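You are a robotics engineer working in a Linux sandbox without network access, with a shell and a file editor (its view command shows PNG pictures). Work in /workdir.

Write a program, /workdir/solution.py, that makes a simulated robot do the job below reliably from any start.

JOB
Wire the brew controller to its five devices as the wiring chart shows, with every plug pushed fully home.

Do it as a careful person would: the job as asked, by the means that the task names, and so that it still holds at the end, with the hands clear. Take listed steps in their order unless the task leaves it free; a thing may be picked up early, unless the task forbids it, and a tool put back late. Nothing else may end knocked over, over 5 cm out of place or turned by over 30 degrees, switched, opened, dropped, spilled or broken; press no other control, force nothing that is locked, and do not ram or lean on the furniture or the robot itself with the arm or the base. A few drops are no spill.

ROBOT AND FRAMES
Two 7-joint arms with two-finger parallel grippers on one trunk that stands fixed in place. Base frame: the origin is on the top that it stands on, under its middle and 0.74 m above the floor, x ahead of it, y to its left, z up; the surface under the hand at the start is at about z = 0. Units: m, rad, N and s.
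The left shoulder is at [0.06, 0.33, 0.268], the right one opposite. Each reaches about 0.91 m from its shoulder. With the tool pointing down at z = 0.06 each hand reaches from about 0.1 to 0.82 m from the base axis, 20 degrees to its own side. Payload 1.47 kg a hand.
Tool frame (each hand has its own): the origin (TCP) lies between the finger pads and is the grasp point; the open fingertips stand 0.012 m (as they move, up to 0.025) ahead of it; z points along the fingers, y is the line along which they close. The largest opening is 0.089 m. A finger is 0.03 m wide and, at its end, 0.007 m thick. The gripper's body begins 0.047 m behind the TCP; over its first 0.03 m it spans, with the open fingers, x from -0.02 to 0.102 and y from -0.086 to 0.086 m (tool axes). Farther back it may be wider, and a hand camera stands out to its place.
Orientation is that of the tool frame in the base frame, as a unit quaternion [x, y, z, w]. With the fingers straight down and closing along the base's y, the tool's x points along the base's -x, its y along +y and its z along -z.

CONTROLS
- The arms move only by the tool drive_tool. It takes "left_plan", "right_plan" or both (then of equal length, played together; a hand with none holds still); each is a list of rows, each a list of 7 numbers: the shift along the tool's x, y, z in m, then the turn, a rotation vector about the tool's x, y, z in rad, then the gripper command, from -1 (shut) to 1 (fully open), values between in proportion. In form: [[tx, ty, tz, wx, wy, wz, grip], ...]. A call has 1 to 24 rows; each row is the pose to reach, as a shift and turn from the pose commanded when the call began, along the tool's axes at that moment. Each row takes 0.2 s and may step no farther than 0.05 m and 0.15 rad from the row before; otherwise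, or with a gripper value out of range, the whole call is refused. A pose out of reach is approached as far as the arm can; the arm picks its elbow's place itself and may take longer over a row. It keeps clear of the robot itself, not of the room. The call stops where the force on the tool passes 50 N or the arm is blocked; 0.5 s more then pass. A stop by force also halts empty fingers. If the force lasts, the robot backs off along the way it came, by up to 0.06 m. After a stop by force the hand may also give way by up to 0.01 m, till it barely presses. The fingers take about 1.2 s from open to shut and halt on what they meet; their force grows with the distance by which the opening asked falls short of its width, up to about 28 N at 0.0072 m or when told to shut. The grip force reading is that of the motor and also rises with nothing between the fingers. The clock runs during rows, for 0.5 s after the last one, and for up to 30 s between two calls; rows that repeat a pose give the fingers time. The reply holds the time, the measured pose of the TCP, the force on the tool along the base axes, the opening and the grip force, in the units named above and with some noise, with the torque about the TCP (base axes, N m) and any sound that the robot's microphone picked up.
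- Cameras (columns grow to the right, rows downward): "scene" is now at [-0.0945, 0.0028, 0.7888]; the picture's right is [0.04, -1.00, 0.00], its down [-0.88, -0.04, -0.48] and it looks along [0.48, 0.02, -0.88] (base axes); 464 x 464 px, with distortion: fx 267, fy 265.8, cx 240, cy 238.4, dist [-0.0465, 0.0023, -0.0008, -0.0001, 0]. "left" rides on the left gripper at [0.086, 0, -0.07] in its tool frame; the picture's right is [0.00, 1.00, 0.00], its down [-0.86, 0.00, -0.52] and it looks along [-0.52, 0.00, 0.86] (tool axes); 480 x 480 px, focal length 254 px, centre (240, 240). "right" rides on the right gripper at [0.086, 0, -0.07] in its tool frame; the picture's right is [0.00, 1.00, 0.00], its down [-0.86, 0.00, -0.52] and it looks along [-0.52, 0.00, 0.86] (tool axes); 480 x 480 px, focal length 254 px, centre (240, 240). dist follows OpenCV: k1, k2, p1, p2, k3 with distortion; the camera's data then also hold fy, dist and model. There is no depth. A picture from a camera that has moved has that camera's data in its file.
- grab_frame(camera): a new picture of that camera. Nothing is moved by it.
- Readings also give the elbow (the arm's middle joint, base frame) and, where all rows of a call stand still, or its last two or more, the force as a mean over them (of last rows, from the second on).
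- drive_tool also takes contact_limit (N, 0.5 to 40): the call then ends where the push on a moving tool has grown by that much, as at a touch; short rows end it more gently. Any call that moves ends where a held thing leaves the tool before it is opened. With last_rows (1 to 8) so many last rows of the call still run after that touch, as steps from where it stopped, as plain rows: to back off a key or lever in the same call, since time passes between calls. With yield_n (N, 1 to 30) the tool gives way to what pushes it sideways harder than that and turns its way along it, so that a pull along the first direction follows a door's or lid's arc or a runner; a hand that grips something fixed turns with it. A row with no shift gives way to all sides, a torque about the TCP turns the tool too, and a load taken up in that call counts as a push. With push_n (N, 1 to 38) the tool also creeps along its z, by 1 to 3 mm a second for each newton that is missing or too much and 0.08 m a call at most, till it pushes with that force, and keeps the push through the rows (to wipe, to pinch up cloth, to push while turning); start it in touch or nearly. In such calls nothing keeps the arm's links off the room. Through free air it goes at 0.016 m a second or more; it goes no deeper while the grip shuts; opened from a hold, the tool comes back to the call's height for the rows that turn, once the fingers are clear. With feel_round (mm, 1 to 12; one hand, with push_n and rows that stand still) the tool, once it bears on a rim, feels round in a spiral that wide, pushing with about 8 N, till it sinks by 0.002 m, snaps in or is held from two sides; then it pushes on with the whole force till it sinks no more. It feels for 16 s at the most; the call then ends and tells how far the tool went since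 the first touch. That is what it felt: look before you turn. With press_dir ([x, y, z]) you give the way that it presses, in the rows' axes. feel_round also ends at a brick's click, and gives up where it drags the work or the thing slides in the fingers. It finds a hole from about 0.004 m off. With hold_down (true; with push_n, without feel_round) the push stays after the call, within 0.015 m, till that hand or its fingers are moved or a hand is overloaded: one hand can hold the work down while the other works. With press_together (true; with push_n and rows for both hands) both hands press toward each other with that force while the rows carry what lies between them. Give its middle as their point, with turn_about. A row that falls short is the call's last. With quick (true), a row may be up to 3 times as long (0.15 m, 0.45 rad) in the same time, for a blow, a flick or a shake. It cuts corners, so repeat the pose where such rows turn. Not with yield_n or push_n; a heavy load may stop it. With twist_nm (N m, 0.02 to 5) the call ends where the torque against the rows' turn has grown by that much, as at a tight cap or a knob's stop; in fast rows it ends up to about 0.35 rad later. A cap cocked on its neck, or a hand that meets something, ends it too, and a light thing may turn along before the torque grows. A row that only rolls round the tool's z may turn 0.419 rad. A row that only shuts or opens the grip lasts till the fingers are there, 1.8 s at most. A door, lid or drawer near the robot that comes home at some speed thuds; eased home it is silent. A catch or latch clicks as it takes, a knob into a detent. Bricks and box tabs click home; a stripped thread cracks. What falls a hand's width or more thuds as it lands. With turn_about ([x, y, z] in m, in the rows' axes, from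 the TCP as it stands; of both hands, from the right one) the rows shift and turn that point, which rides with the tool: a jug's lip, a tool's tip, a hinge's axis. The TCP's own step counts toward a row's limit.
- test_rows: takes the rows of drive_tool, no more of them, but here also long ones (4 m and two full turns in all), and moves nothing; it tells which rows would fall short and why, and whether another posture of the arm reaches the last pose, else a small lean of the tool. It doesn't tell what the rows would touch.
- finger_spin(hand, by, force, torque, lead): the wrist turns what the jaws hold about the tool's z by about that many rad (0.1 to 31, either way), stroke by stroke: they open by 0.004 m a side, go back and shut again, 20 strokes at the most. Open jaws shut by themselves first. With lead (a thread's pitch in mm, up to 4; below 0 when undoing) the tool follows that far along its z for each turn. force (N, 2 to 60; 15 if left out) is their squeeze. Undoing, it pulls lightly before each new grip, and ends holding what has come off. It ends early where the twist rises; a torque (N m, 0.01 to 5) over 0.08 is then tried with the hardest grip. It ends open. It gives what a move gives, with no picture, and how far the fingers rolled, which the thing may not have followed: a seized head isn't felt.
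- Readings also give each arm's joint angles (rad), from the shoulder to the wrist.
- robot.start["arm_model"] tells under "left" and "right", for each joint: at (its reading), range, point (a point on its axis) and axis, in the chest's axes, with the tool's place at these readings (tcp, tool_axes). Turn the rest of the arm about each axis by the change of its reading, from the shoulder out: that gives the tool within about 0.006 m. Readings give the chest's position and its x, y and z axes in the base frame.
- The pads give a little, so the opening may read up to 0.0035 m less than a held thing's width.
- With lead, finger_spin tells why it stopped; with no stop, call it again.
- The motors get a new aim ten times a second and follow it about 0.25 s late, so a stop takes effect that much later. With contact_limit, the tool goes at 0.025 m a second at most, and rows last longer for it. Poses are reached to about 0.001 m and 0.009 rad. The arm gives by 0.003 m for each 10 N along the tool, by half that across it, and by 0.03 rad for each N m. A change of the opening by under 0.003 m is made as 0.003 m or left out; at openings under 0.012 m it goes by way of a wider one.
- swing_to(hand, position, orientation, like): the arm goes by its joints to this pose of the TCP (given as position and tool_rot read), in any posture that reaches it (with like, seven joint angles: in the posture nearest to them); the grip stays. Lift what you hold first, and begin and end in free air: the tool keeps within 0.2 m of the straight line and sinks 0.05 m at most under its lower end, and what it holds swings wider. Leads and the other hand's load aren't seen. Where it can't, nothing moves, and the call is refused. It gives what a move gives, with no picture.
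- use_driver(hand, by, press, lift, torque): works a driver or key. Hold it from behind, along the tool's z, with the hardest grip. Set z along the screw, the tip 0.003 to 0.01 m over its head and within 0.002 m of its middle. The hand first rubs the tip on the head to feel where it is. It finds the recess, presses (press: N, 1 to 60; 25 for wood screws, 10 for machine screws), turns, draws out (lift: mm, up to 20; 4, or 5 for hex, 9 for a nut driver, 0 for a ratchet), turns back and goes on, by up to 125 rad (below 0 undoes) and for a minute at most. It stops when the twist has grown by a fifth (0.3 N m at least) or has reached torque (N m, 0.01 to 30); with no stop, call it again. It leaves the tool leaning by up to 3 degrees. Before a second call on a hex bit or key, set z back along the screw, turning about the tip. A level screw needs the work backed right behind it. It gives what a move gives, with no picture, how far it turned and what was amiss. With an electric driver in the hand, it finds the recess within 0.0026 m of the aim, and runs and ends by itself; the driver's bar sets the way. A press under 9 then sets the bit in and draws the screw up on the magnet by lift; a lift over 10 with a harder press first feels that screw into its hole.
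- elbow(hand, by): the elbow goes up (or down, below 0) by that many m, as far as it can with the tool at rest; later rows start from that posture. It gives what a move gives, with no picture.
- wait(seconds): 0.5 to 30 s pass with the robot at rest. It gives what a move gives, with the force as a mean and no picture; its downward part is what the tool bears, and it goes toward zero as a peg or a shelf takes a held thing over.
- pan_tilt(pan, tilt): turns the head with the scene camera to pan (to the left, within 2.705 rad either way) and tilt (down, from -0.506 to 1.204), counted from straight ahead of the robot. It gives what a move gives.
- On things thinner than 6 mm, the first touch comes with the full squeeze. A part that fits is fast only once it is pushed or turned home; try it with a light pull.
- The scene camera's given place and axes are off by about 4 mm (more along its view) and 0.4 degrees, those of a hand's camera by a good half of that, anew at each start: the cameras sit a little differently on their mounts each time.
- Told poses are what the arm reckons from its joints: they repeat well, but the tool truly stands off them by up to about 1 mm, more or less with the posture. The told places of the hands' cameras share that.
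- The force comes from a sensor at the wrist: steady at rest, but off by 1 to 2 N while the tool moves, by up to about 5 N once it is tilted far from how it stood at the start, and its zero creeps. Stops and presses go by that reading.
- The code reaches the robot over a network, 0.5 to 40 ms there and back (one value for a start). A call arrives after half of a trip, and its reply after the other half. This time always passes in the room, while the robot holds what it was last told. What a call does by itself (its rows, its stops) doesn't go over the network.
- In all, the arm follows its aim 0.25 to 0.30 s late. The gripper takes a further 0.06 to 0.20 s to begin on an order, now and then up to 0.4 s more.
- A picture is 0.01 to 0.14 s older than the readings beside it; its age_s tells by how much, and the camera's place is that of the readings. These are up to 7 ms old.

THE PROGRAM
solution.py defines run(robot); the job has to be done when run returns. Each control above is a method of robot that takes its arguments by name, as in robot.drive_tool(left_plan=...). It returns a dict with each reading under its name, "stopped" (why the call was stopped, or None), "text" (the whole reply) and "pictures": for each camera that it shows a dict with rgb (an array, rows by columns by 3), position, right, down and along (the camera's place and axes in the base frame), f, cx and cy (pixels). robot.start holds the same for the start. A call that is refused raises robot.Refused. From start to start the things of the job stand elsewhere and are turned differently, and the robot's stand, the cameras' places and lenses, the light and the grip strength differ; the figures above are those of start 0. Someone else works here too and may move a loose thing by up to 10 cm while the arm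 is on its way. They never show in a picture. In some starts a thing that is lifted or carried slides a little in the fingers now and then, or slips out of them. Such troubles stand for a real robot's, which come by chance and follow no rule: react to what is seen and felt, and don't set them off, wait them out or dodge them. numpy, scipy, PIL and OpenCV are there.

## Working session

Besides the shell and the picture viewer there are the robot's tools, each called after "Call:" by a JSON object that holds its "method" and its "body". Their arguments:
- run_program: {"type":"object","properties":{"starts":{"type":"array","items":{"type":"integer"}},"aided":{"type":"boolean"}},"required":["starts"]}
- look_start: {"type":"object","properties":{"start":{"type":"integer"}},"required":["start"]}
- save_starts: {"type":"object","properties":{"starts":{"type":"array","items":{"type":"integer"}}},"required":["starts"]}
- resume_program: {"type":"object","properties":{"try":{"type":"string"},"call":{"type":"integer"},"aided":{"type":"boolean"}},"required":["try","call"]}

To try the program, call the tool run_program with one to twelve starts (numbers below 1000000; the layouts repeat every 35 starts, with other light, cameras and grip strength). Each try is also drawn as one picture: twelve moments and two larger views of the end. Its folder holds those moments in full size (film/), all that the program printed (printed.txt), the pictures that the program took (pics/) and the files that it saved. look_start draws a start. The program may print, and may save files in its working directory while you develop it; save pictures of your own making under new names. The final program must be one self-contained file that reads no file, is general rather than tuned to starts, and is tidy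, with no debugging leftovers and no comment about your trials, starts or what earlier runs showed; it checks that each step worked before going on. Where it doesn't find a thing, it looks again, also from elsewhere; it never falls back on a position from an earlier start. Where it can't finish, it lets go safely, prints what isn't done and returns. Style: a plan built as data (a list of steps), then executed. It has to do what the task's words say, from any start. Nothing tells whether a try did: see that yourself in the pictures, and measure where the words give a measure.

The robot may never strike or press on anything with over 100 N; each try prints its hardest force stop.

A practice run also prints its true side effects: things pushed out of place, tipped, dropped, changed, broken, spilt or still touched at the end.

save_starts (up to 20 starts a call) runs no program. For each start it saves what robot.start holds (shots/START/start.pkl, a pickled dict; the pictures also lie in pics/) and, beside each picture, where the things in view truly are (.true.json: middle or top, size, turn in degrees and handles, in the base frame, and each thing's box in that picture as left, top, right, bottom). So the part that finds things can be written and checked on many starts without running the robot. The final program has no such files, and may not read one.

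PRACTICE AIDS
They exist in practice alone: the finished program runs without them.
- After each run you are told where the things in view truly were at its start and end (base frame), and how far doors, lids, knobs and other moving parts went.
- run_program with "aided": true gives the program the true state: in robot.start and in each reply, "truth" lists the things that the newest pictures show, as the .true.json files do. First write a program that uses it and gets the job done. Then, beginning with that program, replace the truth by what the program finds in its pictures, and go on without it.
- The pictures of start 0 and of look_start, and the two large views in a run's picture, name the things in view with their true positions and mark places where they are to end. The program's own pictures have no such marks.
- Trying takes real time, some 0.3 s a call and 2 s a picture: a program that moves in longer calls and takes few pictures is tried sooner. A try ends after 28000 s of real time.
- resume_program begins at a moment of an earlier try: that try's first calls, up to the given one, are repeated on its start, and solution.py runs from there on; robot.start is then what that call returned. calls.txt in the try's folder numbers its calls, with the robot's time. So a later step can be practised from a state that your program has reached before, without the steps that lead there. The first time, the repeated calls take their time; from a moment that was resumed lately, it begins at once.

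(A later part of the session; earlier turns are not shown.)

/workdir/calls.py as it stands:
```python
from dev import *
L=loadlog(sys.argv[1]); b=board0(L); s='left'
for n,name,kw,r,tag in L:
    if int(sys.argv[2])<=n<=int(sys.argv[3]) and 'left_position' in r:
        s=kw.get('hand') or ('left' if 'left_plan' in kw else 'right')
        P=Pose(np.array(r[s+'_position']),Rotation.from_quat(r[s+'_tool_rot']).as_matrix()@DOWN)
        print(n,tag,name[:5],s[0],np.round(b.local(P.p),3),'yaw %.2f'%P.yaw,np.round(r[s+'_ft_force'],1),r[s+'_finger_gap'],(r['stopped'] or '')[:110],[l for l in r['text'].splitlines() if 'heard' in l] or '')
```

```bash
cd /workdir && grep -n -E 'snag|^== 1(063|128|216)|caught' runs/019_start6/dev.txt | cut -c1-130 | head -30; python calls.py runs/019_start6 1076 1130 | cut -c1-112;  python calls.py runs/019_start5 0 2000 | grep -B4 -A2 'passed its' | cut -c1-150
```

```text
10:  snag [-0.042, 0.0375, 0.0661] [-1.5, 0.4, 0.9]
96:  snag [-0.0406, -0.1513, 0.0709] [1.0, 0.5, 0.0]
166:== 1063 blue controller pH [-0.1863, -0.0444] 1.28 unseen []
171:  snag [-0.2396, -0.203, 0.0269] [0.9, 0.2, -0.1]
172:  snag [-0.2468, -0.1785, 0.034] [0.7, 0.4, -0.1]
173:  snag [-0.2291, -0.1745, 0.0457] [0.9, 0.1, -0.1]
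174:  snag [-0.2696, -0.1625, 0.05] [0.8, 0.1, -0.1]
175:  snag [-0.2331, -0.1771, 0.0582] [1.0, 0.4, 0.1]
176:  snag [-0.2573, -0.1483, 0.0703] [0.7, 0.3, -0.2]
177:  snag [-0.2032, -0.1686, 0.1032] [0.6, 0.4, -0.2]
178:  snag [-0.2095, -0.1688, 0.1251] [0.8, 0.4, -0.4]
179:PRINT Trying anew: a cord is caught on the hand
180:== 1128 blue controller pH [-0.1915, -0.0577] 1.2 unseen []
194:== 1216 blue controller pH [-0.1959, -0.0584] 1.36 unseen []
199:  snag [-0.236, -0.2111, 0.0257] [0.9, 0.2, -0.5]
200:  snag [-0.2395, -0.1896, 0.0304] [0.7, 0.4, -0.2]
201:  snag [-0.2215, -0.1982, 0.0437] [1.0, 0.5, -0.3]
202:  snag [-0.2465, -0.1805, 0.0425] [0.9, 0.4, -0.2]
203:  snag [-0.211, -0.1954, 0.0653] [0.6, 0.4, -0.8]
204:  snag [-0.2184, -0.1977, 0.0768] [0.7, 0.7, -0.4]
205:  snag [-0.163, -0.2163, 0.1589] [1.0, 0.5, 0.2]
206:  snag [-0.191, -0.2087, 0.1949] [0.7, 0.5, -0.3]
207:PRINT Trying anew: a cord is caught on the hand
231:  snag [-0.0443, -0.0366, 0.0547] [0.4, 0.6, 1.4]
1076 side blue drive r [-0.231 -0.196  0.311] yaw 1.21 [ 0.9  0.5 -0.1] 0.0159  
1077 side blue drive r [-0.231 -0.197  0.31 ] yaw 1.21 [ 0.9  0.4 -0.1] 0.0159  
1079 take drive r [-0.231 -0.197  0.111] yaw 1.21 [ 1.   0.3 -0.2] 0.0159  
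1080 take drive r [-0.23  -0.196  0.11 ] yaw 1.21 [0.8 0.5 0. ] 0.0159  
1081 take drive r [-0.23  -0.196  0.11 ] yaw 1.21 [ 0.9  0.5 -0.1] 0.0159  
1082 take drive r [-0.231 -0.197  0.026] yaw 1.21 [ 0.7  0.4 -0.2] 0.0159  
1083 take drive r [-0.231 -0.197  0.026] yaw 1.21 [ 0.7  0.4 -0.1] 0.0033  
1084 take drive r [-0.237 -0.218  0.027] yaw 1.21 [ 0.9  0.4 -0.4] 0.0033 stopped in row 3 (right hand): the arm
1085 letgo drive r [-0.237 -0.218  0.027] yaw 1.21 [ 0.9  0.3 -0.5] 0.0141  
1086 letgo drive r [-0.238 -0.207  0.027] yaw 1.22 [ 0.9  0.2 -0.1] 0.0141 stopped in row 2 (right hand): the ar
1087 letgo drive r [-0.238 -0.207  0.027] yaw 1.22 [ 0.8  0.3 -0.4] 0.0141  
1088 letgo drive r [-0.245 -0.193  0.026] yaw 1.22 [0.8 0.1 0. ] 0.0141 stopped in row 2 (right hand): the arm w
1089 letgo drive r [-0.246 -0.182  0.034] yaw 1.22 [ 0.7  0.4 -0.1] 0.0141 stopped in row 3 (right hand): the ar
1090 letgo drive r [-0.246 -0.183  0.034] yaw 1.22 [ 0.8  0.3 -0.1] 0.0141  
1091 letgo drive r [-0.227 -0.189  0.034] yaw 1.22 [ 0.7  0.5 -0.1] 0.0141  
1092 letgo drive r [-0.228 -0.178  0.046] yaw 1.22 [ 0.9  0.1 -0.1] 0.0141 stopped in row 3 (right hand): the ar
1093 letgo drive r [-0.228 -0.178  0.046] yaw 1.22 [ 0.9  0.2 -0.1] 0.0141  
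1094 letgo drive r [-0.267 -0.166  0.046] yaw 1.23 [ 1.   0.5 -0.3] 0.0141  
1095 letgo drive r [-0.269 -0.167  0.05 ] yaw 1.24 [ 0.8  0.1 -0.1] 0.0141 stopped in row 2 (right hand): the ar
1096 letgo drive r [-0.27  -0.167  0.049] yaw 1.24 [0.9 0.7 0. ] 0.0141 stopped in row 1 (right hand): the arm w
1097 letgo drive r [-0.23  -0.179  0.05 ] yaw 1.23 [ 0.8  0.5 -0.2] 0.0141  
1098 letgo drive r [-0.232 -0.181  0.058] yaw 1.24 [1.  0.4 0.1] 0.0141 stopped in row 3 (right hand): the arm w
1099 letgo drive r [-0.232 -0.181  0.058] yaw 1.24 [ 0.9  0.6 -0.2] 0.0141  
1100 letgo drive r [-0.254 -0.162  0.057] yaw 1.24 [0.9 0.6 0. ] 0.0141 stopped in row 3 (right hand): the arm w
1101 letgo drive r [-0.257 -0.152  0.07 ] yaw 1.25 [ 0.7  0.3 -0.2] 0.0141 stopped in row 3 (right hand): the ar
1102 letgo drive r [-0.257 -0.152  0.07 ] yaw 1.25 [ 0.9  0.4 -0.1] 0.0141  
1103 letgo drive r [-0.2   -0.171  0.07 ] yaw 1.25 [ 0.8  0.5 -0.2] 0.0141  
1104 letgo drive r [-0.203 -0.172  0.103] yaw 1.26 [ 0.6  0.4 -0.2] 0.0141 stopped in row 4 (right hand): the ar
1105 letgo drive r [-0.203 -0.172  0.102] yaw 1.27 [ 1.1  0.6 -0.3] 0.0141 stopped in row 1 (right hand): the ar
1106 letgo drive r [-0.202 -0.172  0.102] yaw 1.27 [ 1.1  0.6 -0.2] 0.0705  
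1107 letgo drive r [-0.205 -0.171  0.102] yaw 1.26 [ 0.6  0.6 -0.2] 0.0705 stopped in row 2 (right hand): the ar
1108 letgo drive r [-0.209 -0.172  0.125] yaw 1.28 [ 0.8  0.4 -0.4] 0.0705 stopped in row 3 (right hand): the ar
1109 letgo drive r [-0.209 -0.172  0.12 ] yaw 1.28 [0.8 0.5 0.1] 0.0705  
1110 letgo drive r [-0.209 -0.172  0.12 ] yaw 1.28 [0.9 0.5 0.1] 0.0705  
1111 letgo drive r [-0.132 -0.195  0.119] yaw 1.27 [ 1.   0.3 -0.1] 0.0705  
1112 survey drive r [-0.132 -0.195  0.18 ] yaw 1.28 [ 0.7  0.6 -0.1] 0.0705  
1113 survey swing r [-0.077 -0.243  0.271] yaw 0.57 [ 0.8  0.6 -0.2] 0.0705  
1114 survey swing r [-0.028 -0.251  0.24 ] yaw 0.00 [0.6 0.5 0.1] 0.0705  
1115 survey drive r [-0.028 -0.251  0.24 ] yaw 0.00 [0.6 0.6 0. ] 0.0705  
1117 survey swing r [-0.024 -0.195  0.294] yaw 1.31 [0.5 0.1 0. ] 0.0705  
1118 survey swing r [-0.023 -0.151  0.323] yaw 2.58 [ 0.7 -0.2 -0.3] 0.0705  
1119 survey swing r [-0.02  -0.107  0.322] yaw -2.46 [ 0.6  0.3 -0.2] 0.0705  
1120 survey swing r [-0.02  -0.057  0.292] yaw -1.21 [0.7 0.2 0.2] 0.0705  
1121 survey swing r [-0.031 -0.001  0.24 ] yaw -0.00 [ 0.6  0.5 -0.2] 0.0705  
1122 survey drive r [-0.031 -0.001  0.24 ] yaw -0.00 [ 0.6  0.5 -0.1] 0.0705  
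1124 survey swing r [-0.068 -0.287  0.389] yaw -0.51 [ 0.8  0.7 -0.2] 0.0705  
1125 survey swing l [-0.043  0.334  0.322] yaw 0.40 [0.5 0.7 0.8] 0.0165  
1126 survey swing l [-0.035  0.249  0.24 ] yaw 0.00 [0.1 0.3 1.3] 0.0165  
1127 survey drive l [-0.035  0.249  0.24 ] yaw 0.00 [0.2 0.4 1.2] 0.0165  
1129 side blue swing l [-0.203 -0.032  0.19 ] yaw 0.00 [-0.1  0.5  1.1] 0.0165  
1130 side blue drive l [-0.203 -0.032  0.19 ] yaw 0.00 [-0.2  0.5  1. ] 0.0165  
1570 push drive r [-0.049 -0.236  0.056] yaw 0.00 [-21.   -3.7   1.7] 0.007  
1571 push drive r [-0.048 -0.236  0.056] yaw 0.00 [-25.4  -4.3   3.4] 0.007  
1572 push drive r [-0.047 -0.236  0.056] yaw -0.00 [-26.   -4.4   1.6] 0.007  
1573 push drive r [-0.047 -0.236  0.056] yaw 0.00 [-29.7  -3.5   3. ] 0.007  
1574 push drive r [-0.042 -0.237  0.058] yaw 0.00 [-0.9 -1.5 -0.7] 0.007 stopped in row 1 (right hand): the force on the tool passed its limit at 50 N
1575 push drive r [-0.042 -0.237  0.058] yaw 0.00 [-4.9 -1.9  1.9] 0.007  
1576 push drive r [-0.042 -0.237  0.058] yaw -0.00 [-9.5 -3.3  4.4] 0.007  
```

```bash
cd /workdir && cat build.sh && ls parts devparts runs | head -100 && wc -l parts/*
```

```text
#!/bin/bash
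# build.sh [experiment.py]  : dev build with recorder;  build.sh final : clean build
cd /workdir
if [ "$1" = final ]; then cat parts/*.py | grep -v '# DEV$' > solution.py
else cat parts/*.py devparts/recorder.py $@ > solution.py; echo -e "\nrun = recorded(run)" >> solution.py; fi
python -m py_compile solution.py && wc -l solution.py
devparts:
aided1.py
neck.py
pad.py
recorder.py
shape.py
survey.py

parts:
00_head.py
05_data.py
10_geometry.py
20_board.py
25_holes.py
30_table.py
40_holds.py
50_chain.py
55_arm.py
70_job.py

runs:
002_start12
003_start12
004_start12
005_start12
006_start12
007_start12
008_start12
009_start8
010_start0
010_start1
010_start2
010_start3
010_start4
010_start9
011_start0
012_start2
013_start0
014_start0
015_start1
015_start2
015_start4
015_start8
016_start4
016_start8
017_start0
017_start1
017_start2
017_start3
018_start0
019_start5
019_start6
   16 parts/00_head.py
   85 parts/05_data.py
  130 parts/10_geometry.py
   60 parts/20_board.py
   47 parts/25_holes.py
  220 parts/30_table.py
  199 parts/40_holds.py
  123 parts/50_chain.py
  133 parts/55_arm.py
  351 parts/70_job.py
 1364 total
```

```bash
cd /workdir && cat parts/00_head.py parts/05_data.py parts/10_geometry.py
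```

```text
"""Wires the brew controller to its five devices, one plug after the other.

The board that carries the devices is found in the pictures, and the sockets' holes fix its place and the
hand cameras' mounts. The plan is a list of steps, a plug and a socket each. Before each step the hands look
the table over and the steps that are left are put in the order that buries the fewest plugs under cords.
A plug that can't be taken cleanly where it lies is first shifted to a free place.
"""
from dataclasses import dataclass, field, replace
from functools import lru_cache

import cv2
import numpy as np
from scipy import ndimage
from scipy.optimize import least_squares
from scipy.spatial.transform import Rotation

# ---------------------------------------------------------------- the things of the job
# Lengths are in metres. The board's frame stands on the table below the middle of the controller's face,
# with x into the face and y to the left.

# The wiring chart: each lead with its two sockets, the left one first.
WIRING = {
    "red": ("HEATER", "controller HEAT"),
    "black": ("BATTERY", "controller POWER"),
    "yellow": ("controller TEMP", "TEMP"),
    "blue": ("controller pH", "pH"),
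    "white": ("controller FAN", "FAN"),
}
# Each socket's place along the board, and the kind of plug that it takes.
SOCKETS = {
    "BATTERY": (0.290, "barrel"), "HEATER": (0.178, "barrel"),
    "controller HEAT": (0.074, "barrel"), "controller POWER": (0.037, "barrel"),
    "controller TEMP": (0.0, "jack"), "controller pH": (-0.037, "jack"), "controller FAN": (-0.074, "usb"),
    "FAN": (-0.152, "usb"), "TEMP": (-0.232, "jack"), "pH": (-0.302, "jack"),
}
SOCKET_Z = 0.0415


@dataclass(frozen=True)
class Kind:
    """A kind of plug: the body's width, the metal tip's length and width, the socket's hole."""
    width: float
    tip: float
    tip_width: float
    hole: tuple
    flat: bool = False


KINDS = {
    "barrel": Kind(0.013, 0.011, 0.0055, (0.0063, 0.0063)),
    "jack": Kind(0.013, 0.015, 0.0035, (0.0044, 0.0044)),
    "usb": Kind(0.017, 0.011, 0.012, (0.0135, 0.0056), flat=True),
}
BODY, NECK, CORD_LENGTH = 0.025, 0.010, 0.41
PLUG_Z, NECK_WIDTH, CORD_WIDTH = 0.0065, 0.007, 0.005

# What the hands keep off, in the board's frame: x from, x to, y from, y to, top.
WALL_Y, BELLS_Y = -0.555, 0.372
PLATE = (0.0, 0.11, -0.34, 0.335, 0.073)
FIXTURES = [
    PLATE,
    (0.018, 0.038, -0.24, -0.224, 0.135),  # the TEMP probe
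    (0.018, 0.038, -0.31, -0.294, 0.14),   # the pH probe
    (0.11, 0.5, -0.6, 0.6, 0.09),          # the chart, which leans back
    (0.16, 0.5, -0.6, 0.6, 0.3),
    (-0.5, -0.045, BELLS_Y, 0.5, 0.04),    # bells and lids
    (-0.5, 0.5, 0.5, 1.0, 0.3),            # taller things beside them
    (-1.0, 1.0, -1.0, WALL_Y, 2.0),
]
# The height that a swinging hand keeps, over the board's x.
SKYLINE = ([-0.02, 0.02, 0.07, 0.1, 0.24, 0.25], [0.07, 0.17, 0.17, 0.3, 0.3, 2.0])

# ---------------------------------------------------------------- the robot

WIDEST, FINGERTIP = 0.089, 0.0254
FINGER_ROW = 258  # a hand's picture shows no finger above this row
HAND_CORNERS = [(0, 0.05, -0.02), (0, -0.05, -0.02), (-0.11, 0, 0.05), (0.02, 0.086, 0.047), (0.02, -0.086, 0.047)]
# Undersides of the hand above its fingers: x from, x to, half width, height over the TCP.
HAND_PARTS = [(-0.008, 0.008, 0.045, 0.02), (-0.008, 0.008, 0.063, 0.033), (-0.03, 0.025, 0.054, 0.048),
              (-0.113, -0.03, 0.025, 0.065), (-0.037, 0.037, 0.054, 0.08), (0.03, 0.057, 0.025, 0.08)]
REST = {"left": [-0.35, -0.45, 0.1, 2.0, 0.05, 1.6, -2.6], "right": [-0.15, -0.45, 0.2, 2.0, 0.1, 1.6, -2.6]}
RAISED = [0.1, -0.4, 0.5, 2.1]

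# Where the TCP is when the fingers have a plug's body or neck, from the body's front, and what speaks against each.
GRIPS = {-0.020: 0.0, -0.026: 0.15, -0.032: 0.4, -0.0425: 0.8}
# How much wider than a thing the fingers come down round it.
PLAYS = {0.011: 0.0, 0.006: 0.2}
# Where the fingers may come down, from the hold: they sweep raised cords aside, or comb low ones off the plug.
ENTRIES = {(0.0, 0.0, 0.0): 0.0,
           **{(0.0, y, 0.013): 0.25 + 12 * abs(y) for y in (-0.034, -0.022, -0.012, 0.012, 0.022, 0.034)},
           **{(x, 0.0, 0.013): 0.3 + 12 * abs(x) for x in (-0.04, -0.02, 0.02, 0.04)},
           **{(x, 0.0, 0.0): 0.9 + 15 * abs(x) for x in (-0.03, -0.015, 0.015, 0.03)}}
CARRY_Z, SWING_Z, CLEAR_Z = 0.09, 0.18, 0.27
FIRM_PUSH, HARDEST_PUSH = 18.0, 38.0
MOST_TRIES = 12


def kind_of(colour):
    return KINDS[SOCKETS[WIRING[colour][0]][1]]


# ---------------------------------------------------------------- geometry

# A hand's pose has the axes ahead, left and up when its fingers point down; DOWN turns them into the tool's.
DOWN = np.diag([-1.0, 1.0, -1.0])
UP = np.array([0.0, 0.0, 1.0])


def unit(v):
    return v / np.linalg.norm(v)


def wrap(angle):
    return (angle + np.pi) % (2 * np.pi) - np.pi


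def ramp(value, low, high):
    return np.clip((value - low) / (high - low), 0, 1)


def turn(axis, angle):
    x, y, z = axis
    k = np.array([[0, -z, y], [z, 0, -x], [-y, x, 0]])
    return np.eye(3) + np.sin(angle) * k + (1 - np.cos(angle)) * k @ k


def rotvec(rot):
    return Rotation.from_matrix(rot).as_rotvec()


def heading(yaw=0.0, pitch=0.0, roll=0.0):
    """Axes (ahead, left, up) of a thing turned by yaw, with its nose raised by pitch."""
    return turn(UP, yaw) @ turn((0, 1, 0), -pitch) @ turn((1, 0, 0), roll)


@dataclass
class Pose:
    p: np.ndarray
    rot: np.ndarray

    def __matmul__(self, other):
        return Pose(self.at(other.p), self.rot @ other.rot)

    def at(self, points):
        return self.p + np.asarray(points, float) @ self.rot.T

    def local(self, points):
        return (np.asarray(points, float) - self.p) @ self.rot

    def inverse(self):
        return Pose(-self.p @ self.rot, self.rot.T)

    def shifted(self, by):
        return Pose(self.p + by, self.rot)

    def at_height(self, z):
        return Pose(np.array([self.p[0], self.p[1], z]), self.rot)

    def towards(self, other, share):
        swing = Rotation.from_rotvec(share * rotvec(self.rot.T @ other.rot)).as_matrix()
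        return Pose(self.p + share * (other.p - self.p), self.rot @ swing)

    def distance(self, other):
        return np.linalg.norm(other.p - self.p), np.linalg.norm(rotvec(self.rot.T @ other.rot))

    @property
    def yaw(self):
        return np.arctan2(-self.rot[0, 1], self.rot[1, 1])

    @property
    def pitch(self):
        return np.arcsin(self.rot[2, 0])

    @property
    def level(self):
        return Pose(self.p, heading(self.yaw))


def placed(x, y, z, yaw=0.0, pitch=0.0, roll=0.0):
    return Pose(np.array([x, y, z], float), heading(yaw, pitch, roll))


class View:
    """One picture with the place of its camera; `mount` corrects the told place."""

    def __init__(self, picture, side=None, hand=None, mount=None):
        self.rgb = np.ascontiguousarray(picture["rgb"], np.float32)
        axes = np.array([picture[k] for k in ("right", "down", "along")], float).T
        self.told = Pose(np.array(picture["position"], float), Rotation.from_matrix(axes).as_matrix())
        self.focal = np.array([picture["f"], picture.get("fy", picture["f"])])
        self.centre = np.array([picture["cx"], picture["cy"]]) - 0.5
        self.dist = picture.get("dist")
        self.side, self.hand = side, hand
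        self.remount(np.zeros(6) if mount is None else mount)

    def remount(self, mount):
        self.eye = self.told @ Pose(mount[:3], Rotation.from_rotvec(mount[3:6]).as_matrix())

    def project(self, points):
        local = self.eye.local(points)
        xy = local[..., :2] / np.maximum(local[..., 2:], 1e-3)
        if self.dist is not None:
            k1, k2, p1, p2, k3 = self.dist
            x, y = np.clip(xy[..., 0], -2, 2), np.clip(xy[..., 1], -2, 2)
            r2 = x * x + y * y
            gain = 1 + r2 * (k1 + r2 * (k2 + r2 * k3))
            xy = np.stack([x * gain + 2 * p1 * x * y + p2 * (r2 + 2 * x * x),
                           y * gain + p1 * (r2 + 2 * y * y) + 2 * p2 * x * y], -1)
        return self.centre + self.focal * xy

    def shows(self, pixels, rim=2):
        size = np.array(self.rgb.shape[1::-1])
        return np.all((pixels >= rim) & (pixels <= size - 1 - rim), -1)

    def sample(self, pixels, image=None, method=cv2.INTER_LINEAR):
        """Values of the picture (or of a map of its size) at a 2-d array of pixels."""
        image = self.rgb if image is None else image
        return cv2.remap(image, pixels.astype(np.float32), None, method, borderMode=cv2.BORDER_REPLICATE)


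def mesh(*axes):
    """All combinations of the given values, with the combination along the last axis."""
    return np.stack(np.meshgrid(*[np.atleast_1d(a) for a in axes], indexing="ij"), -1).astype(float)


def tones(rgb):
    """Log brightness, red against green and yellow against blue: shade changes only the first."""
    r, g, b = np.moveaxis(np.log(np.asarray(rgb, np.float32) + 8), -1, 0)
    return np.stack([(r + g + b) / 3, r - g, (r + g) / 2 - b], -1)
```

```bash
cd /workdir && cat parts/50_chain.py parts/55_arm.py
```

```text
# ---------------------------------------------------------------- postures

class Chain:
    """An arm's joints, to foresee which posture a move will lead to."""

    def __init__(self, start, side):
        model, chest = start["arm_model"][side], np.array(start["chest position"])
        self.zero = np.array(model["at"])
        self.points = np.array(model["point"]) + chest
        self.axes = np.array([unit(np.array(a)) for a in model["axis"]])
        self.tool = Pose(model["tcp"] + chest, Rotation.from_matrix(np.array(model["tool_axes"]).T).as_matrix() @ DOWN)
        self.low, self.high = (np.array(model["range"]) + (0.03, -0.03)).T
        self.sense = self.axes[0, 2]

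    def forward(self, q):
        """The tool's pose, and a point and the direction of each joint's axis."""
        rot, shift, points, axes = np.eye(3), np.zeros(3), [], []
        for point, axis, angle in zip(self.points, self.axes, q - self.zero):
            points.append(rot @ point + shift)
            axes.append(rot @ axis)
            rot = rot @ turn(axis, angle)
            shift = points[-1] - rot @ point
        return Pose(shift, rot) @ self.tool, np.array(points), np.array(axes)

    def linearise(self, q, goal):
        tool, points, axes = self.forward(q)
        error = np.r_[goal.p - tool.p, rotvec(goal.rot @ tool.rot.T)]
        return np.vstack([np.cross(axes, tool.p - points).T, axes.T]), error

    def solve(self, q, goal, limited=True):
        """The posture nearest to q that reaches the goal, or None."""
        for _ in range(40):
            jac, error = self.linearise(q, goal)
            if np.abs(error).max() < 3e-4:
                return q
            free = np.ones(7)
            for _ in range(2):
                step = free * (jac.T @ np.linalg.solve((jac * free) @ jac.T + 1e-5 * np.eye(6), error))
                stuck = ((q <= self.low) & (step < 0)) | ((q >= self.high) & (step > 0))
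                if not (limited and stuck.any()):
                    break
                free[stuck] = 0
            q = q + step * min(1.0, 0.3 / (np.abs(step).max() + 1e-9))
            if limited:
                q = np.clip(q, self.low, self.high)
        return None

    def trace(self, q, poses):
        """The postures along straight moves through the poses, or None."""
        trail, here = [q], self.forward(q)[0]
        for goal in poses:
            far, angle = here.distance(goal)
            for share in np.linspace(0, 1, 2 + int(max(far / 0.04, angle / 0.15)))[1:]:
                q = self.solve(q, here.towards(goal, share))
                if q is None or np.abs(q - trail[-1]).max() > 0.7:
                    return None
                trail.append(q)
            here = goal
        return trail

    def postures(self, goal):
        """Elbow-up postures that reach the goal: the wrist either way round, the elbow leaning more or less."""
        way = goal.p - self.points[0]
        towards = self.sense * np.arctan2(way[1], way[0])
        found = []
        for seed in ([towards, 0.1, 0, 2.3, 0, 0.7, np.pi], [towards, 0.5, 0, 1.7, np.pi, -0.9, 0]):
            middle = self.solve(np.array(seed), goal, limited=False)
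            if middle is not None:
                found += [middle] + self.leanings(middle, goal, 1) + self.leanings(middle, goal, -1)
        found = [np.r_[wrap(q[:3]), q[3], wrap(q[4:])] for q in found]
        return [q for q in found if np.all((q > self.low) & (q < self.high))]

    def leanings(self, q, goal, sign):
        """Postures met while the elbow swings to one side and the tool stays."""
        found, way = [], sign * np.eye(7)[0]
        first = last = self.forward(q)[1][3]
        for _ in range(30):
            null = np.linalg.svd(self.linearise(q, goal)[0])[2][-1]
            way = null * np.sign(null @ way)
            q = self.solve(q + 0.15 * way, goal, limited=False)
            if q is None:
                break
            elbow = self.forward(q)[1][3]
            if np.linalg.norm(elbow - first) > 0.18:
                break
            if np.linalg.norm(elbow - last) > 0.02:
                found.append(q)
                last = elbow
        return found

    def clearance(self, q, board):
        """Room between the arm's widest parts and the side wall."""
        tool, points, axes = self.forward(q)
        parts = [points[3] - 0.09 * self.sense * axes[3], points[5] - 0.07 * self.sense * axes[5],
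                 points[6], *tool.at([(-0.07, 0, 0.08), (0, 0.04, 0.02), (0, -0.04, 0.02)])]
        return board.local(parts)[:, 1].min() - WALL_Y - 0.057

    def swings_clear(self, postures, board):
        """Whether swings through the postures keep off the wall and above all that is on the table."""
        least = min(0.012, self.clearance(postures[0], board) - 0.002)
        for here, there in zip(postures, postures[1:]):
            for q in np.linspace(here, there, 3 + int(np.abs(there - here).max() / 0.15))[1:-1]:
                x, _, z = board.local(self.forward(q)[0].at(HAND_CORNERS)).T
                if self.clearance(q, board) < least or np.any(z < np.interp(x, *SKYLINE)):
                    return False
        return True

    def strain(self, trail, board):
        """What speaks against a run of postures; infinite where it can't be done."""
        if trail is None:
            return np.inf
        q = np.array(trail)
        room = min(self.clearance(posture, board) for posture in q)
        if room < 0.015 or q[:, 3].min() < 0.75 or (len(q) > 1 and np.abs(q[:, 5]).min() < 0.15):
            return np.inf
        lean = max(0.0, 0.5 - self.forward(q[-1])[1][3, 2])
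        across = max(self.sense * self.forward(posture)[0].p[1] for posture in (q[0], q[-1]))
        return (30 * max(0.0, 0.06 - room) + 1.5 * max(0.0, 1.4 - q[:, 3].min()) + 3 * lean
                + 4 * max(0.0, np.abs(q[:, [4, 6]]).max() - 2.85) + 0.3 * (q[0, 5] < 0)
                + 15 * max(0.0, across - 0.1) + 0.3 * across
                + 0.05 * np.abs(q[:, 2]).max() + 0.1 * np.abs(np.diff(q[:, :3], axis=0)).sum())


# ---------------------------------------------------------------- moving an arm

class Setback(Exception):
    """A step went wrong and has to be tried anew."""


class Arm:
    def __init__(self, robot, side):
        self.robot, self.side = robot, side
        self.chain = Chain(robot.start, side)
        self.rest = np.array(REST[side])
        self.mount = np.zeros(6)
        self.opening = WIDEST
        self.heard = []
        self.take(robot.start)

    def take(self, reply):
        """Keeps the readings of a reply and tells why the call was stopped, if it was."""
        def reading(name):
            return np.array(reply[f"{self.side}_{name}"], float)

        self.pose = Pose(reading("position"), Rotation.from_quat(reading("tool_rot")).as_matrix() @ DOWN)
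        self.force, self.torque = reading("ft_force"), reading("torque")
        self.gap, self.joints = float(reading("finger_gap")), reading("joint angles")
        self.heard += [line for line in reply["text"].splitlines() if "heard" in line]
        return reply["stopped"]

    def call(self, control, **arguments):
        try:
            return self.take(control(**arguments))
        except self.robot.Refused as refusal:
            raise Setback(str(refusal)) from None

    def look(self):
        reply = self.robot.grab_frame(camera=self.side)
        return View(reply["pictures"][self.side], self.side, self.pose, self.mount)

    def drive(self, poses, **options):
        grip = float(np.clip(2 * self.opening / WIDEST - 1, -1, 1))
        far, angle = self.pose.distance(poses[0])
        lead_in = np.linspace(0, 1, 2 + int(max(far / 0.04, angle / 0.12)))[1:-1]
        steps = [self.pose.inverse() @ pose for pose in [self.pose.towards(poses[0], s) for s in lead_in] + poses]
        rows = [[*(DOWN @ step.p).tolist(), *(DOWN @ rotvec(step.rot)).tolist(), grip] for step in steps]
        return self.call(self.robot.drive_tool, **{f"{self.side}_plan": rows}, **options)

    def glide(self, goal, speed=0.15, **options):
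        """A straight move that starts and ends gently."""
        far, angle = self.pose.distance(goal)
        count = 1 + int(max(far / (0.2 * speed), angle / 0.09))
        if count > 22:
            return self.glide(self.pose.towards(goal, 0.5), speed, **options) or self.glide(goal, speed, **options)
        shares = np.arange(1, count + 1) / count
        return self.drive([self.pose.towards(goal, s * s * (3 - 2 * s)) for s in shares], **options)

    def move(self, goal, speed=0.15, within=0.003):
        """Goes through free air and corrects what is left over."""
        for _ in range(4):
            if self.glide(goal, speed):
                raise Setback("the hand met something on its way")
            far, angle = self.pose.distance(goal)
            if far < within and angle < 10 * within:
                return
        if far > within + 0.003 or angle > 0.04:
            raise Setback("the hand falls short of its goal")

    def creep(self, goal, limit=5.0):
        """Goes slowly where something may be in the way, and gives up at a touch or a tug."""
        stop = self.glide(goal, 0.08, contact_limit=limit)
        if stop or self.pose.distance(goal)[0] > 0.005:
            raise Setback(stop or "the hand falls short of its goal")

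    def fingers(self, opening):
        self.opening = opening
        self.drive([self.pose] * 2)

    def swing(self, goal):
        """Goes by the joints to a posture, in parts so short that the way is the foreseen one."""
        for q in np.linspace(self.joints, goal, 2 + int(np.abs(goal - self.joints).max() / 1.3))[1:]:
            pose = self.chain.forward(q)[0]
            if self.call(self.robot.swing_to, hand=self.side, position=pose.p.tolist(), like=q.tolist(),
                         orientation=Rotation.from_matrix(pose.rot @ DOWN).as_quat().tolist()):
                raise Setback("the arm met something in a swing")

    def route(self, goal, board):
        """Postures that lead clear of the room to the given one, or None."""
        def raised(q):
            return np.r_[RAISED, q[4], np.copysign(1.3, q[5]), q[6]]

        tucked = self.joints + (-0.5, 0, 0.5, 0, 0, 0, 0)
        for first in ([], [tucked], [raised(self.joints)]):
            for last in ([goal], [raised(goal), goal]):
                if self.chain.swings_clear([self.joints, *first, *last], board):
                    return first + last
        return None

    def best_route(self, poses, board):
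        """The easiest way to the first pose from which straight moves lead through the others, and its cost."""
        options = [(self.chain.strain(self.chain.trace(q, poses[1:]), board)
                    + 0.03 * np.abs(q - self.joints).sum(), q) for q in self.chain.postures(poses[0])]
        for cost, q in sorted(options, key=lambda option: option[0]):
            route = self.route(q, board) if cost < np.inf else None
            if route:
                return cost, route
        return np.inf, None

    def follow(self, route):
        if route is None:
            raise Setback("there is no clear way for the arm")
        for q in route:
            self.swing(q)

    def rise(self, board, height=SWING_Z):
        """Goes straight up, and works free of a cord that has caught on a finger."""
        for attempt in range(8):
            if self.pose.p[2] > height - 0.01 or not self.glide(self.pose.at_height(height), 0.1, contact_limit=4):
                return
            hand, sign = (board.inverse() @ self.pose).level, (-1) ** attempt
            say('  snag', hand.p, self.force)  # DEV
            slack = hand.at_height(max(hand.p[2] - 0.05, min(hand.p[2], 0.12)))
            slack.p[0] = min(slack.p[0], -0.07)
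            self.glide(board @ slack, 0.08, contact_limit=6)
            if slack.p[2] > CARRY_Z:
                self.fingers(0.07)
            aside = board @ slack @ placed(0, 0.02 * sign * (1 + attempt // 2), 0, 0, 0, 0.5 * sign)
            if slack.p[2] < 0.11 or self.chain.strain(self.chain.trace(self.joints, [aside]), board) == np.inf:
                aside = aside.level
            self.glide(aside, 0.08, contact_limit=6)
        raise Setback("a cord is caught on the hand")

    def retire(self, board):
        if np.abs(self.joints - self.rest).max() > 0.15:
            self.rise(board)
            self.follow(self.route(self.rest, board))
```

```bash
cd /workdir && cat parts/70_job.py
```

```text
# ---------------------------------------------------------------- doing the job

# Places along the board and turns of the hand from which the sockets' holes are looked at.
HOLE_VIEWS = [("left", 0.23, 0.2), ("left", 0.04, -0.35), ("left", 0.04, 0.45),
              ("right", -0.23, -0.3), ("right", -0.04, 0.3), ("right", -0.04, -0.45)]
# Places from which the table is looked over, in turn for as long as something isn't found.
SURVEYS = [[(-0.03, 0.25, 0.24), (-0.03, 0.0, 0.24), (-0.03, -0.25, 0.24)],
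           [(-0.02, y, 0.19) for y in (0.33, 0.2, 0.07, -0.07, -0.2, -0.33)],
           [(-0.13, y, 0.24) for y in (0.3, 0.1, -0.1, -0.3)]]


@dataclass
class Move:
    """How an arm gets to a hold, and where it lays the plug down; with no place, the plug goes into its socket."""
    arm: Arm
    route: list
    hold: Hold
    place: Pose
    clutter: Clutter


def lifted(hand):
    """The pose to which a hand rises from the table: back from the board, and high enough to turn."""
    return Pose(np.array([min(hand.p[0], -0.06), hand.p[1], CARRY_Z]), hand.rot)


def way_down(hold, place):
    """A slanting way down, which lays the plug out ahead of the hold."""
    return [lifted(place.level.shifted(hold.back * hold.plug.pose.level.rot[:, 0])), place]


def way_in(socket, front):
    """The hand's poses above the socket, before it and with the plug home; `front` is the plug in the hand."""
    tip = KINDS[SOCKETS[socket][1]].tip
    above, before, home = [placed(x, SOCKETS[socket][0], SOCKET_Z) @ front.inverse()
                           for x in (-tip - 0.024, -tip - 0.009, 0.0)]
    return [above.shifted(0.03 * UP), before, home]


def in_hand(hand, plug):
    """Where the fingers have a plug once they have closed on it and so brought it into line."""
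    x, _, z = hand.local(plug.p)
    return placed(x, 0, z, 0, plug.pitch - hand.pitch)


class Bench:
    """The two arms, and what is known of the board and the leads."""

    def __init__(self, robot):
        self.robot = robot
        self.arms = {side: Arm(robot, side) for side in ("left", "right")}
        self.busy = "left"
        self.board = None
        self.seated, self.mirages = [], []

    # ---- looking

    def use(self, side):
        """An arm to work with, once the other is out of its way."""
        self.arms["right" if side == "left" else "left"].retire(self.board)
        self.busy = side
        self.arms[side].rise(self.board)
        return self.arms[side]

    def view_from(self, pose, sides):
        """A picture by the first of the arms that can bring its hand to a pose."""
        for side in sides:
            route = self.arms[side].best_route([self.board @ pose], self.board)[1]
            if route:
                arm = self.use(side)
                arm.follow(route)
                arm.drive([arm.pose])
                return arm.look()
        raise Setback("no arm can look from there")

    def view_down(self, place):
        """A picture of the table from a place, by the arm that is out already unless the other is much nearer."""
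        y = self.board.at(place)[1] + (0.13 if self.busy == "left" else -0.13)
        return self.view_from(placed(*place, 0, -0.25), ("left", "right") if y > 0 else ("right", "left"))

    def find_sockets(self):
        """Finds the board roughly, from farther off if need be, and then exactly by its sockets' holes."""
        views = [View(picture) for picture in self.robot.start["pictures"].values()]
        for pan in (None, 0.0, 0.35, -0.35):
            if pan is not None:
                for arm in self.arms.values():
                    arm.retire(self.board)
                self.robot.pan_tilt(pan=pan, tilt=0.95)
                views.append(View(self.robot.grab_frame(camera="scene")["pictures"]["scene"]))
            self.board, match = find_board(views)
            if match < 0.45:
                continue
            self.robot.tag = 'holes'  # DEV
            close = [self.view_from(placed(0, y, 0, yaw) @ placed(-0.045, 0, 0.115, 0, 0.3), [side])
                     for side, y, yaw in HOLE_VIEWS]
            self.board, mounts, holes = fit_board(close, self.board)
            say('board', match, self.board.p, self.board.yaw, len(holes))  # DEV
            if all(sum(side == seer for seer, _ in holes) >= 4 for side in self.arms):
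                for side, arm in self.arms.items():
                    arm.mount = mounts[side]
                return
        raise Setback("the sockets are not to be found")

    def survey(self, places, z=PLUG_Z):
        self.robot.tag = 'survey'  # DEV
        return [Sight(self.view_down(place), self.board, z) for place in places[::1 if self.busy == "left" else -1]]

    def loose_plugs(self, sights, colour):
        return loose_plugs(sights, colour, [socket for socket in WIRING[colour] if socket in self.seated])

    def match_plugs(self, plan, sights):
        """Gives each step the plug on its socket's side, where one is seen."""
        for colour in WIRING:
            steps = sorted((step for step in plan if step.colour == colour), key=lambda s: -SOCKETS[s.socket][0])
            plugs = self.loose_plugs(sights, colour) if steps else []
            plugs.sort(key=lambda plug: sum(m.colour == colour and m.apart(plug) < 0.008 for m in self.mirages))
            for step, plug in zip(steps, sorted(plugs[:len(steps)], key=lambda plug: -plug.middle[1]) + [None, None]):
                step.plug = plug

    def inspect(self, step):
        """Looks at a step's plug from both sides and measures how it lies."""
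        self.robot.tag = 'side ' + step.colour  # DEV
        (x, y, _), across = step.plug.middle, step.plug.pose.level.rot[:, 1] * (0.05, 0.11, 0)
        across *= np.sign(across[1] + 1e-9) * (1 if self.busy == "left" else -1)
        centre = np.array([min(x + 0.04, -abs(across[0])), np.clip(y, -0.28, 0.28), 0.19])
        sights = [Sight(self.view_down(centre + sign * across), self.board) for sign in (1, -1)]
        plugs = [measure(sights, plug) for plug in self.loose_plugs(sights, step.colour)
                 if plug.apart(step.plug) < 0.02]
        plugs = [plug for plug in plugs if plug.score > 0.42]
        if not plugs:
            self.mirages.append(step.plug)
            raise Setback("the plug is not where it was seen")
        step.plug = max(plugs, key=lambda plug: plug.score - 20 * plug.apart(step.plug))
        return sights

    # ---- choosing

    def choose(self, step, sights):
        """The best way on for a step: straight into the socket, or to a free place first."""
        clutter, options = Clutter(sights, step.plug), []
        for hold in holds_of(step.plug):
            failures = sum(hold.entrance.distance(hand)[0] < 0.01 for hand in step.failed_holds)
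            cost = hold.cost + 5 * clutter.mess(hold) + 1.5 * failures
            options.append((cost + 2 + 0.6 * step.shifts, hold, True))
            if not hold.back and not hold.backwards:
                options.append((cost, hold, False))
        best, least, tried = None, np.inf, []
        for cost, hold, shift in sorted(options, key=lambda option: option[0]):
            if cost + 0.7 > least:
                break
            sort = shift, hold.backwards, round(hold.hand.yaw, 1)
            if sort in tried or min(hand_room(p, hold.opening, self.seated) for p in (hold.hand, hold.entrance)) < 0.002:
                continue
            tried.append(sort)
            place = free_place(clutter, hold, step.shift_wanted(), self.board, self.seated) if shift else None
            way = [hold.lookout.at_height(max(hold.lookout.p[2], SWING_Z)), hold.hand, lifted(hold.exit(self.seated)),
                   *(way_down(hold, place) if shift else way_in(step.socket, in_hand(hold.hand, step.plug.pose)))]
            for arm in self.arms.values():
                strain, route = arm.best_route([self.board @ pose for pose in way], self.board)
                strain += 0.5 * step.failed_arms.count(arm)
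                if cost + strain < least:
                    best, least = Move(arm, route, hold, place, clutter), cost + strain
        if best is None:
            raise Setback("no hand can get at the plug")
        dev_choice(self, best, least)  # DEV
        return best

    def hover(self, step, move):
        try:
            move.arm.follow(move.route)
            move.arm.opening = move.hold.opening
            move.arm.move(self.board @ move.hold.lookout)
            move.arm.fingers(move.hold.opening)
        except Setback:
            step.failed_arms.append(move.arm)
            raise

    def approach(self, step):
        """Brings a hand over the plug, and settles on a move by what its camera sees from there."""
        sides = self.inspect(step)
        move = self.choose(step, sides)
        for _ in range(3):
            arm, aim = self.use(move.arm.side), move.hold
            self.hover(step, move)
            self.robot.tag = 'close ' + step.colour  # DEV
            sights = [*sides, Sight(arm.look(), self.board)]
            fit, score = settle(sights[-1:], step.colour, step.plug.fit)
            if sights[-1].sees(step.plug.middle) and (score < 0.25 or np.linalg.norm((fit - step.plug.fit)[:3]) > 0.006):
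                raise Setback("the plug is no longer where it was seen")
            step.plug = measure(sights, step.plug)
            dev_error(self, step.plug)  # DEV
            move = self.choose(step, sights)
            far, angle = aim.hand.distance(move.hold.hand)
            if move.arm is arm and far < 0.03 and angle < 0.5 and move.route[-1][5] * arm.joints[5] > 0:
                return move
        raise Setback("the pictures disagree on where to take the lead")

    # ---- handling

    def grasp(self, arm, hold):
        """Closes the fingers on a hold; tells where the plug's front sits in the hand."""
        self.robot.tag = 'take'  # DEV
        arm.opening = hold.opening
        arm.move(self.board @ hold.entrance.at_height(CARRY_Z + 0.02), within=0.001)
        arm.fingers(hold.opening)
        for pose in (hold.entrance, hold.hand.at_height(hold.entrance.p[2]), hold.hand):
            if arm.pose.distance(self.board @ pose)[0] > 0.002 and arm.glide(self.board @ pose, 0.04, contact_limit=4):
                arm.drive([arm.pose.shifted(0.001 * UP)])
                break
        hand, plug = self.board.inverse() @ arm.pose, hold.plug.pose
        if hand.distance(hold.hand)[0] > 0.005:
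            raise Setback("the fingers can't get down round the lead")
        arm.fingers(0)
        say('  gap', arm.gap, hold.hand.local(hand.p))  # DEV
        on_body = 0.0117 < arm.gap < 0.019
        if not (0.002 < arm.gap < 0.0105 if hold.back else on_body or 0.0058 < arm.gap < 0.0085):
            raise Setback("the fingers don't hold the lead as they should")
        if on_body and plug.p[2] == PLUG_Z and not kind_of(hold.plug.colour).flat:
            plug = plug.at_height(arm.gap / 2)
        front = in_hand(hand, plug)
        if not on_body:
            front.p[0] = max(front.p[0], -min(GRIPS))
        return front

    def lay_down(self, arm, hold, place):
        self.robot.tag = 'lay'  # DEV
        above, below = way_down(hold, place)
        if arm.glide(self.board @ Pose(above.p, place.rot), 0.08, contact_limit=5):
            below = lifted(self.board.inverse() @ arm.pose).at_height(place.p[2])
        arm.glide(self.board @ below.shifted(0.002 * UP), 0.06, contact_limit=4)

    def insert(self, arm, step, front):
        """Brings the held plug into its socket and pushes until it has snapped in and goes no deeper."""
        kind, mouth = kind_of(step.colour), socket_pose(self.board, step.socket)
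        tip = front @ placed(kind.tip, 0, 0)
        above, before, home = [self.board @ pose for pose in way_in(step.socket, front)]
        self.robot.tag = 'carry'  # DEV
        arm.creep(above, 5 + 2 * min(step.tries, 3))
        arm.creep(before)
        arm.move(before, 0.05, within=0.0003)
        self.robot.tag = 'ready ' + step.colour; arm.look(); self.robot.tag = 'push'  # DEV
        zero, arm.heard = (arm.force, arm.torque), []
        arm.glide(home, 0.012, contact_limit=3)
        dev_state(arm, mouth, tip, zero, 'touch')  # DEV
        if mouth.local(arm.pose.at(tip.p))[0] < kind.tip - 0.007:
            arm.drive([arm.pose] * 3, feel_round=4, push_n=8, press_dir=[-1, 0, 0])
            dev_state(arm, mouth, tip, zero, 'felt')  # DEV
        if mouth.local(arm.pose.at(tip.p))[0] < 0.002 or not self.push(arm, mouth, tip, zero):
            arm.glide(arm.pose.shifted(before.p - home.p), 0.03, contact_limit=35)
            raise Setback("the plug doesn't go home")

    @staticmethod
    def push(arm, mouth, tip, zero):
        """Pushes on, giving way sideways and to a plug that sits tilted; tells whether the plug snapped in."""
        def load():
            force, torque = (arm.force - zero[0]) @ mouth.rot, (arm.torque - zero[1]) @ mouth.rot
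            return force, torque + np.cross(mouth.local(arm.pose.p) - (0.003, 0, 0), force)

        pivot, snapped = tip @ placed(-0.008, 0, 0), False
        tilt = (arm.pose @ tip).pitch
        tilt *= abs(tilt) > 0.07
        for _ in range(20):
            start, (force, moment) = mouth.local(arm.pose.at(pivot.p)), load()
            if abs(moment[1]) > 0.1 and not snapped:
                tilt = np.clip(tilt - np.copysign(0.04, moment[1]), tip.pitch - 0.16, min(tip.pitch + 0.55, 0.32))
            aim = start + (0.002, *np.clip(0.00015 * force[1:], -0.001, 0.001))
            arm.drive([mouth @ placed(*aim, 0, tilt) @ pivot.inverse()])
            depth, push = mouth.local(arm.pose.at(pivot.p))[0], -load()[0][0]
            snapped = any("snap" in sound for sound in arm.heard)
            if push > HARDEST_PUSH or (snapped and push > FIRM_PUSH and depth - start[0] < 0.0004):
                break
            if mouth.local(arm.pose.p)[0] > -0.016 or depth > 0.018:
                break
        dev_state(arm, mouth, tip, zero, 'pushed')  # DEV
        for _ in range(4):
            if np.linalg.norm(arm.force - zero[0]) > 2.5:
                arm.drive([arm.pose.shifted(0.00022 * (arm.force - zero[0]))])
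        return snapped

    def press_home(self, step):
        """Takes a plug that stands out of its socket and pushes it all the way in."""
        kind, mouth = kind_of(step.colour), socket_pose(self.board, step.socket)
        hold = Hold(step.plug, step.plug.pose @ placed(max(GRIPS), 0, FINGERTIP - 0.004), kind.width, max(PLAYS), 0)
        way = [self.board @ pose for pose in (hold.hand.at_height(SWING_Z), hold.hand)]
        (_, route), arm = min(((arm.best_route(way, self.board), arm) for arm in self.arms.values()),
                              key=lambda option: option[0][0])
        self.use(arm.side).follow(route)
        try:
            tip = self.grasp(arm, hold) @ placed(kind.tip, 0, 0)
            arm.heard = []
            self.push(arm, mouth, tip, (arm.force, arm.torque))
        finally:
            self.let_go(arm, hold)

    def let_go(self, arm, hold):
        self.robot.tag = 'letgo'  # DEV
        arm.fingers(max(hold.width, arm.gap if arm.opening == 0 else 0) + 0.009)
        arm.rise(self.board, CLEAR_Z)

    def carry_out(self, step):
        """One try at a step; tells whether the plug is home, rather than just shifted."""
        move = self.approach(step)
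        arm, hold = move.arm, move.hold
        try:
            front = self.grasp(arm, hold)
            arm.creep(self.board @ hold.exit(self.seated))
            arm.creep(self.board @ lifted(hold.exit(self.seated)))
            if move.place:
                step.shifts += 1
                self.lay_down(arm, hold, move.place)
            else:
                self.insert(arm, step, front)
        except Setback:
            step.failed_holds.append(hold.entrance)
            if arm.opening == 0 and arm.gap > 0.002 and arm.pose.p[2] > hold.hand.p[2] + 0.012:
                arm.glide(self.board @ lifted(self.board.inverse() @ arm.pose), 0.08, contact_limit=8)
                self.lay_down(arm, hold, free_place(move.clutter, hold, np.zeros(3), self.board, self.seated))
            raise
        finally:
            self.let_go(arm, hold)
        return move.place is None


def run(robot):
    bench = Bench(robot)
    plan = [Step(colour, socket) for colour, sockets in WIRING.items() for socket in sockets]
    bench.find_sockets()
    fruitless = 0
    while plan and fruitless < 2 * len(SURVEYS):
        step = None
        try:
            bench.match_plugs(plan, bench.survey(SURVEYS[fruitless % len(SURVEYS)]))
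            ready = [step for step in plan if step.plug and step.tries < MOST_TRIES]
            step = easiest_order(ready)[0] if ready else None
            if step: say('==', robot.n, step.colour, step.socket, step.plug.pose.p[:2], round(step.plug.pose.yaw, 2), 'unseen', [s.socket for s in plan if not s.plug])  # DEV
            if step and bench.carry_out(step):
                bench.seated.append(step.socket)
                plan.remove(step)
                say('SEATED', robot.n, bench.seated)  # DEV
        except Setback as setback:
            print(f"Trying anew: {setback}")
        fruitless = 0 if step else fruitless + 1
        if step:
            step.tries += 1
    sights = bench.survey(SURVEYS[0], SOCKET_Z)
    say('seat', *[(c[:3], *[round(float(v), 4) for v in seat_gap(min(sights, key=lambda q: abs(q.eye[1] - SOCKETS[s][0])), c, s)]) for c in WIRING for s in WIRING[c]])  # DEV
    for arm in bench.arms.values():
        arm.retire(bench.board)
    for step in plan:
        print(f"Not done: the {step.colour} lead is not in {step.socket}.")
```

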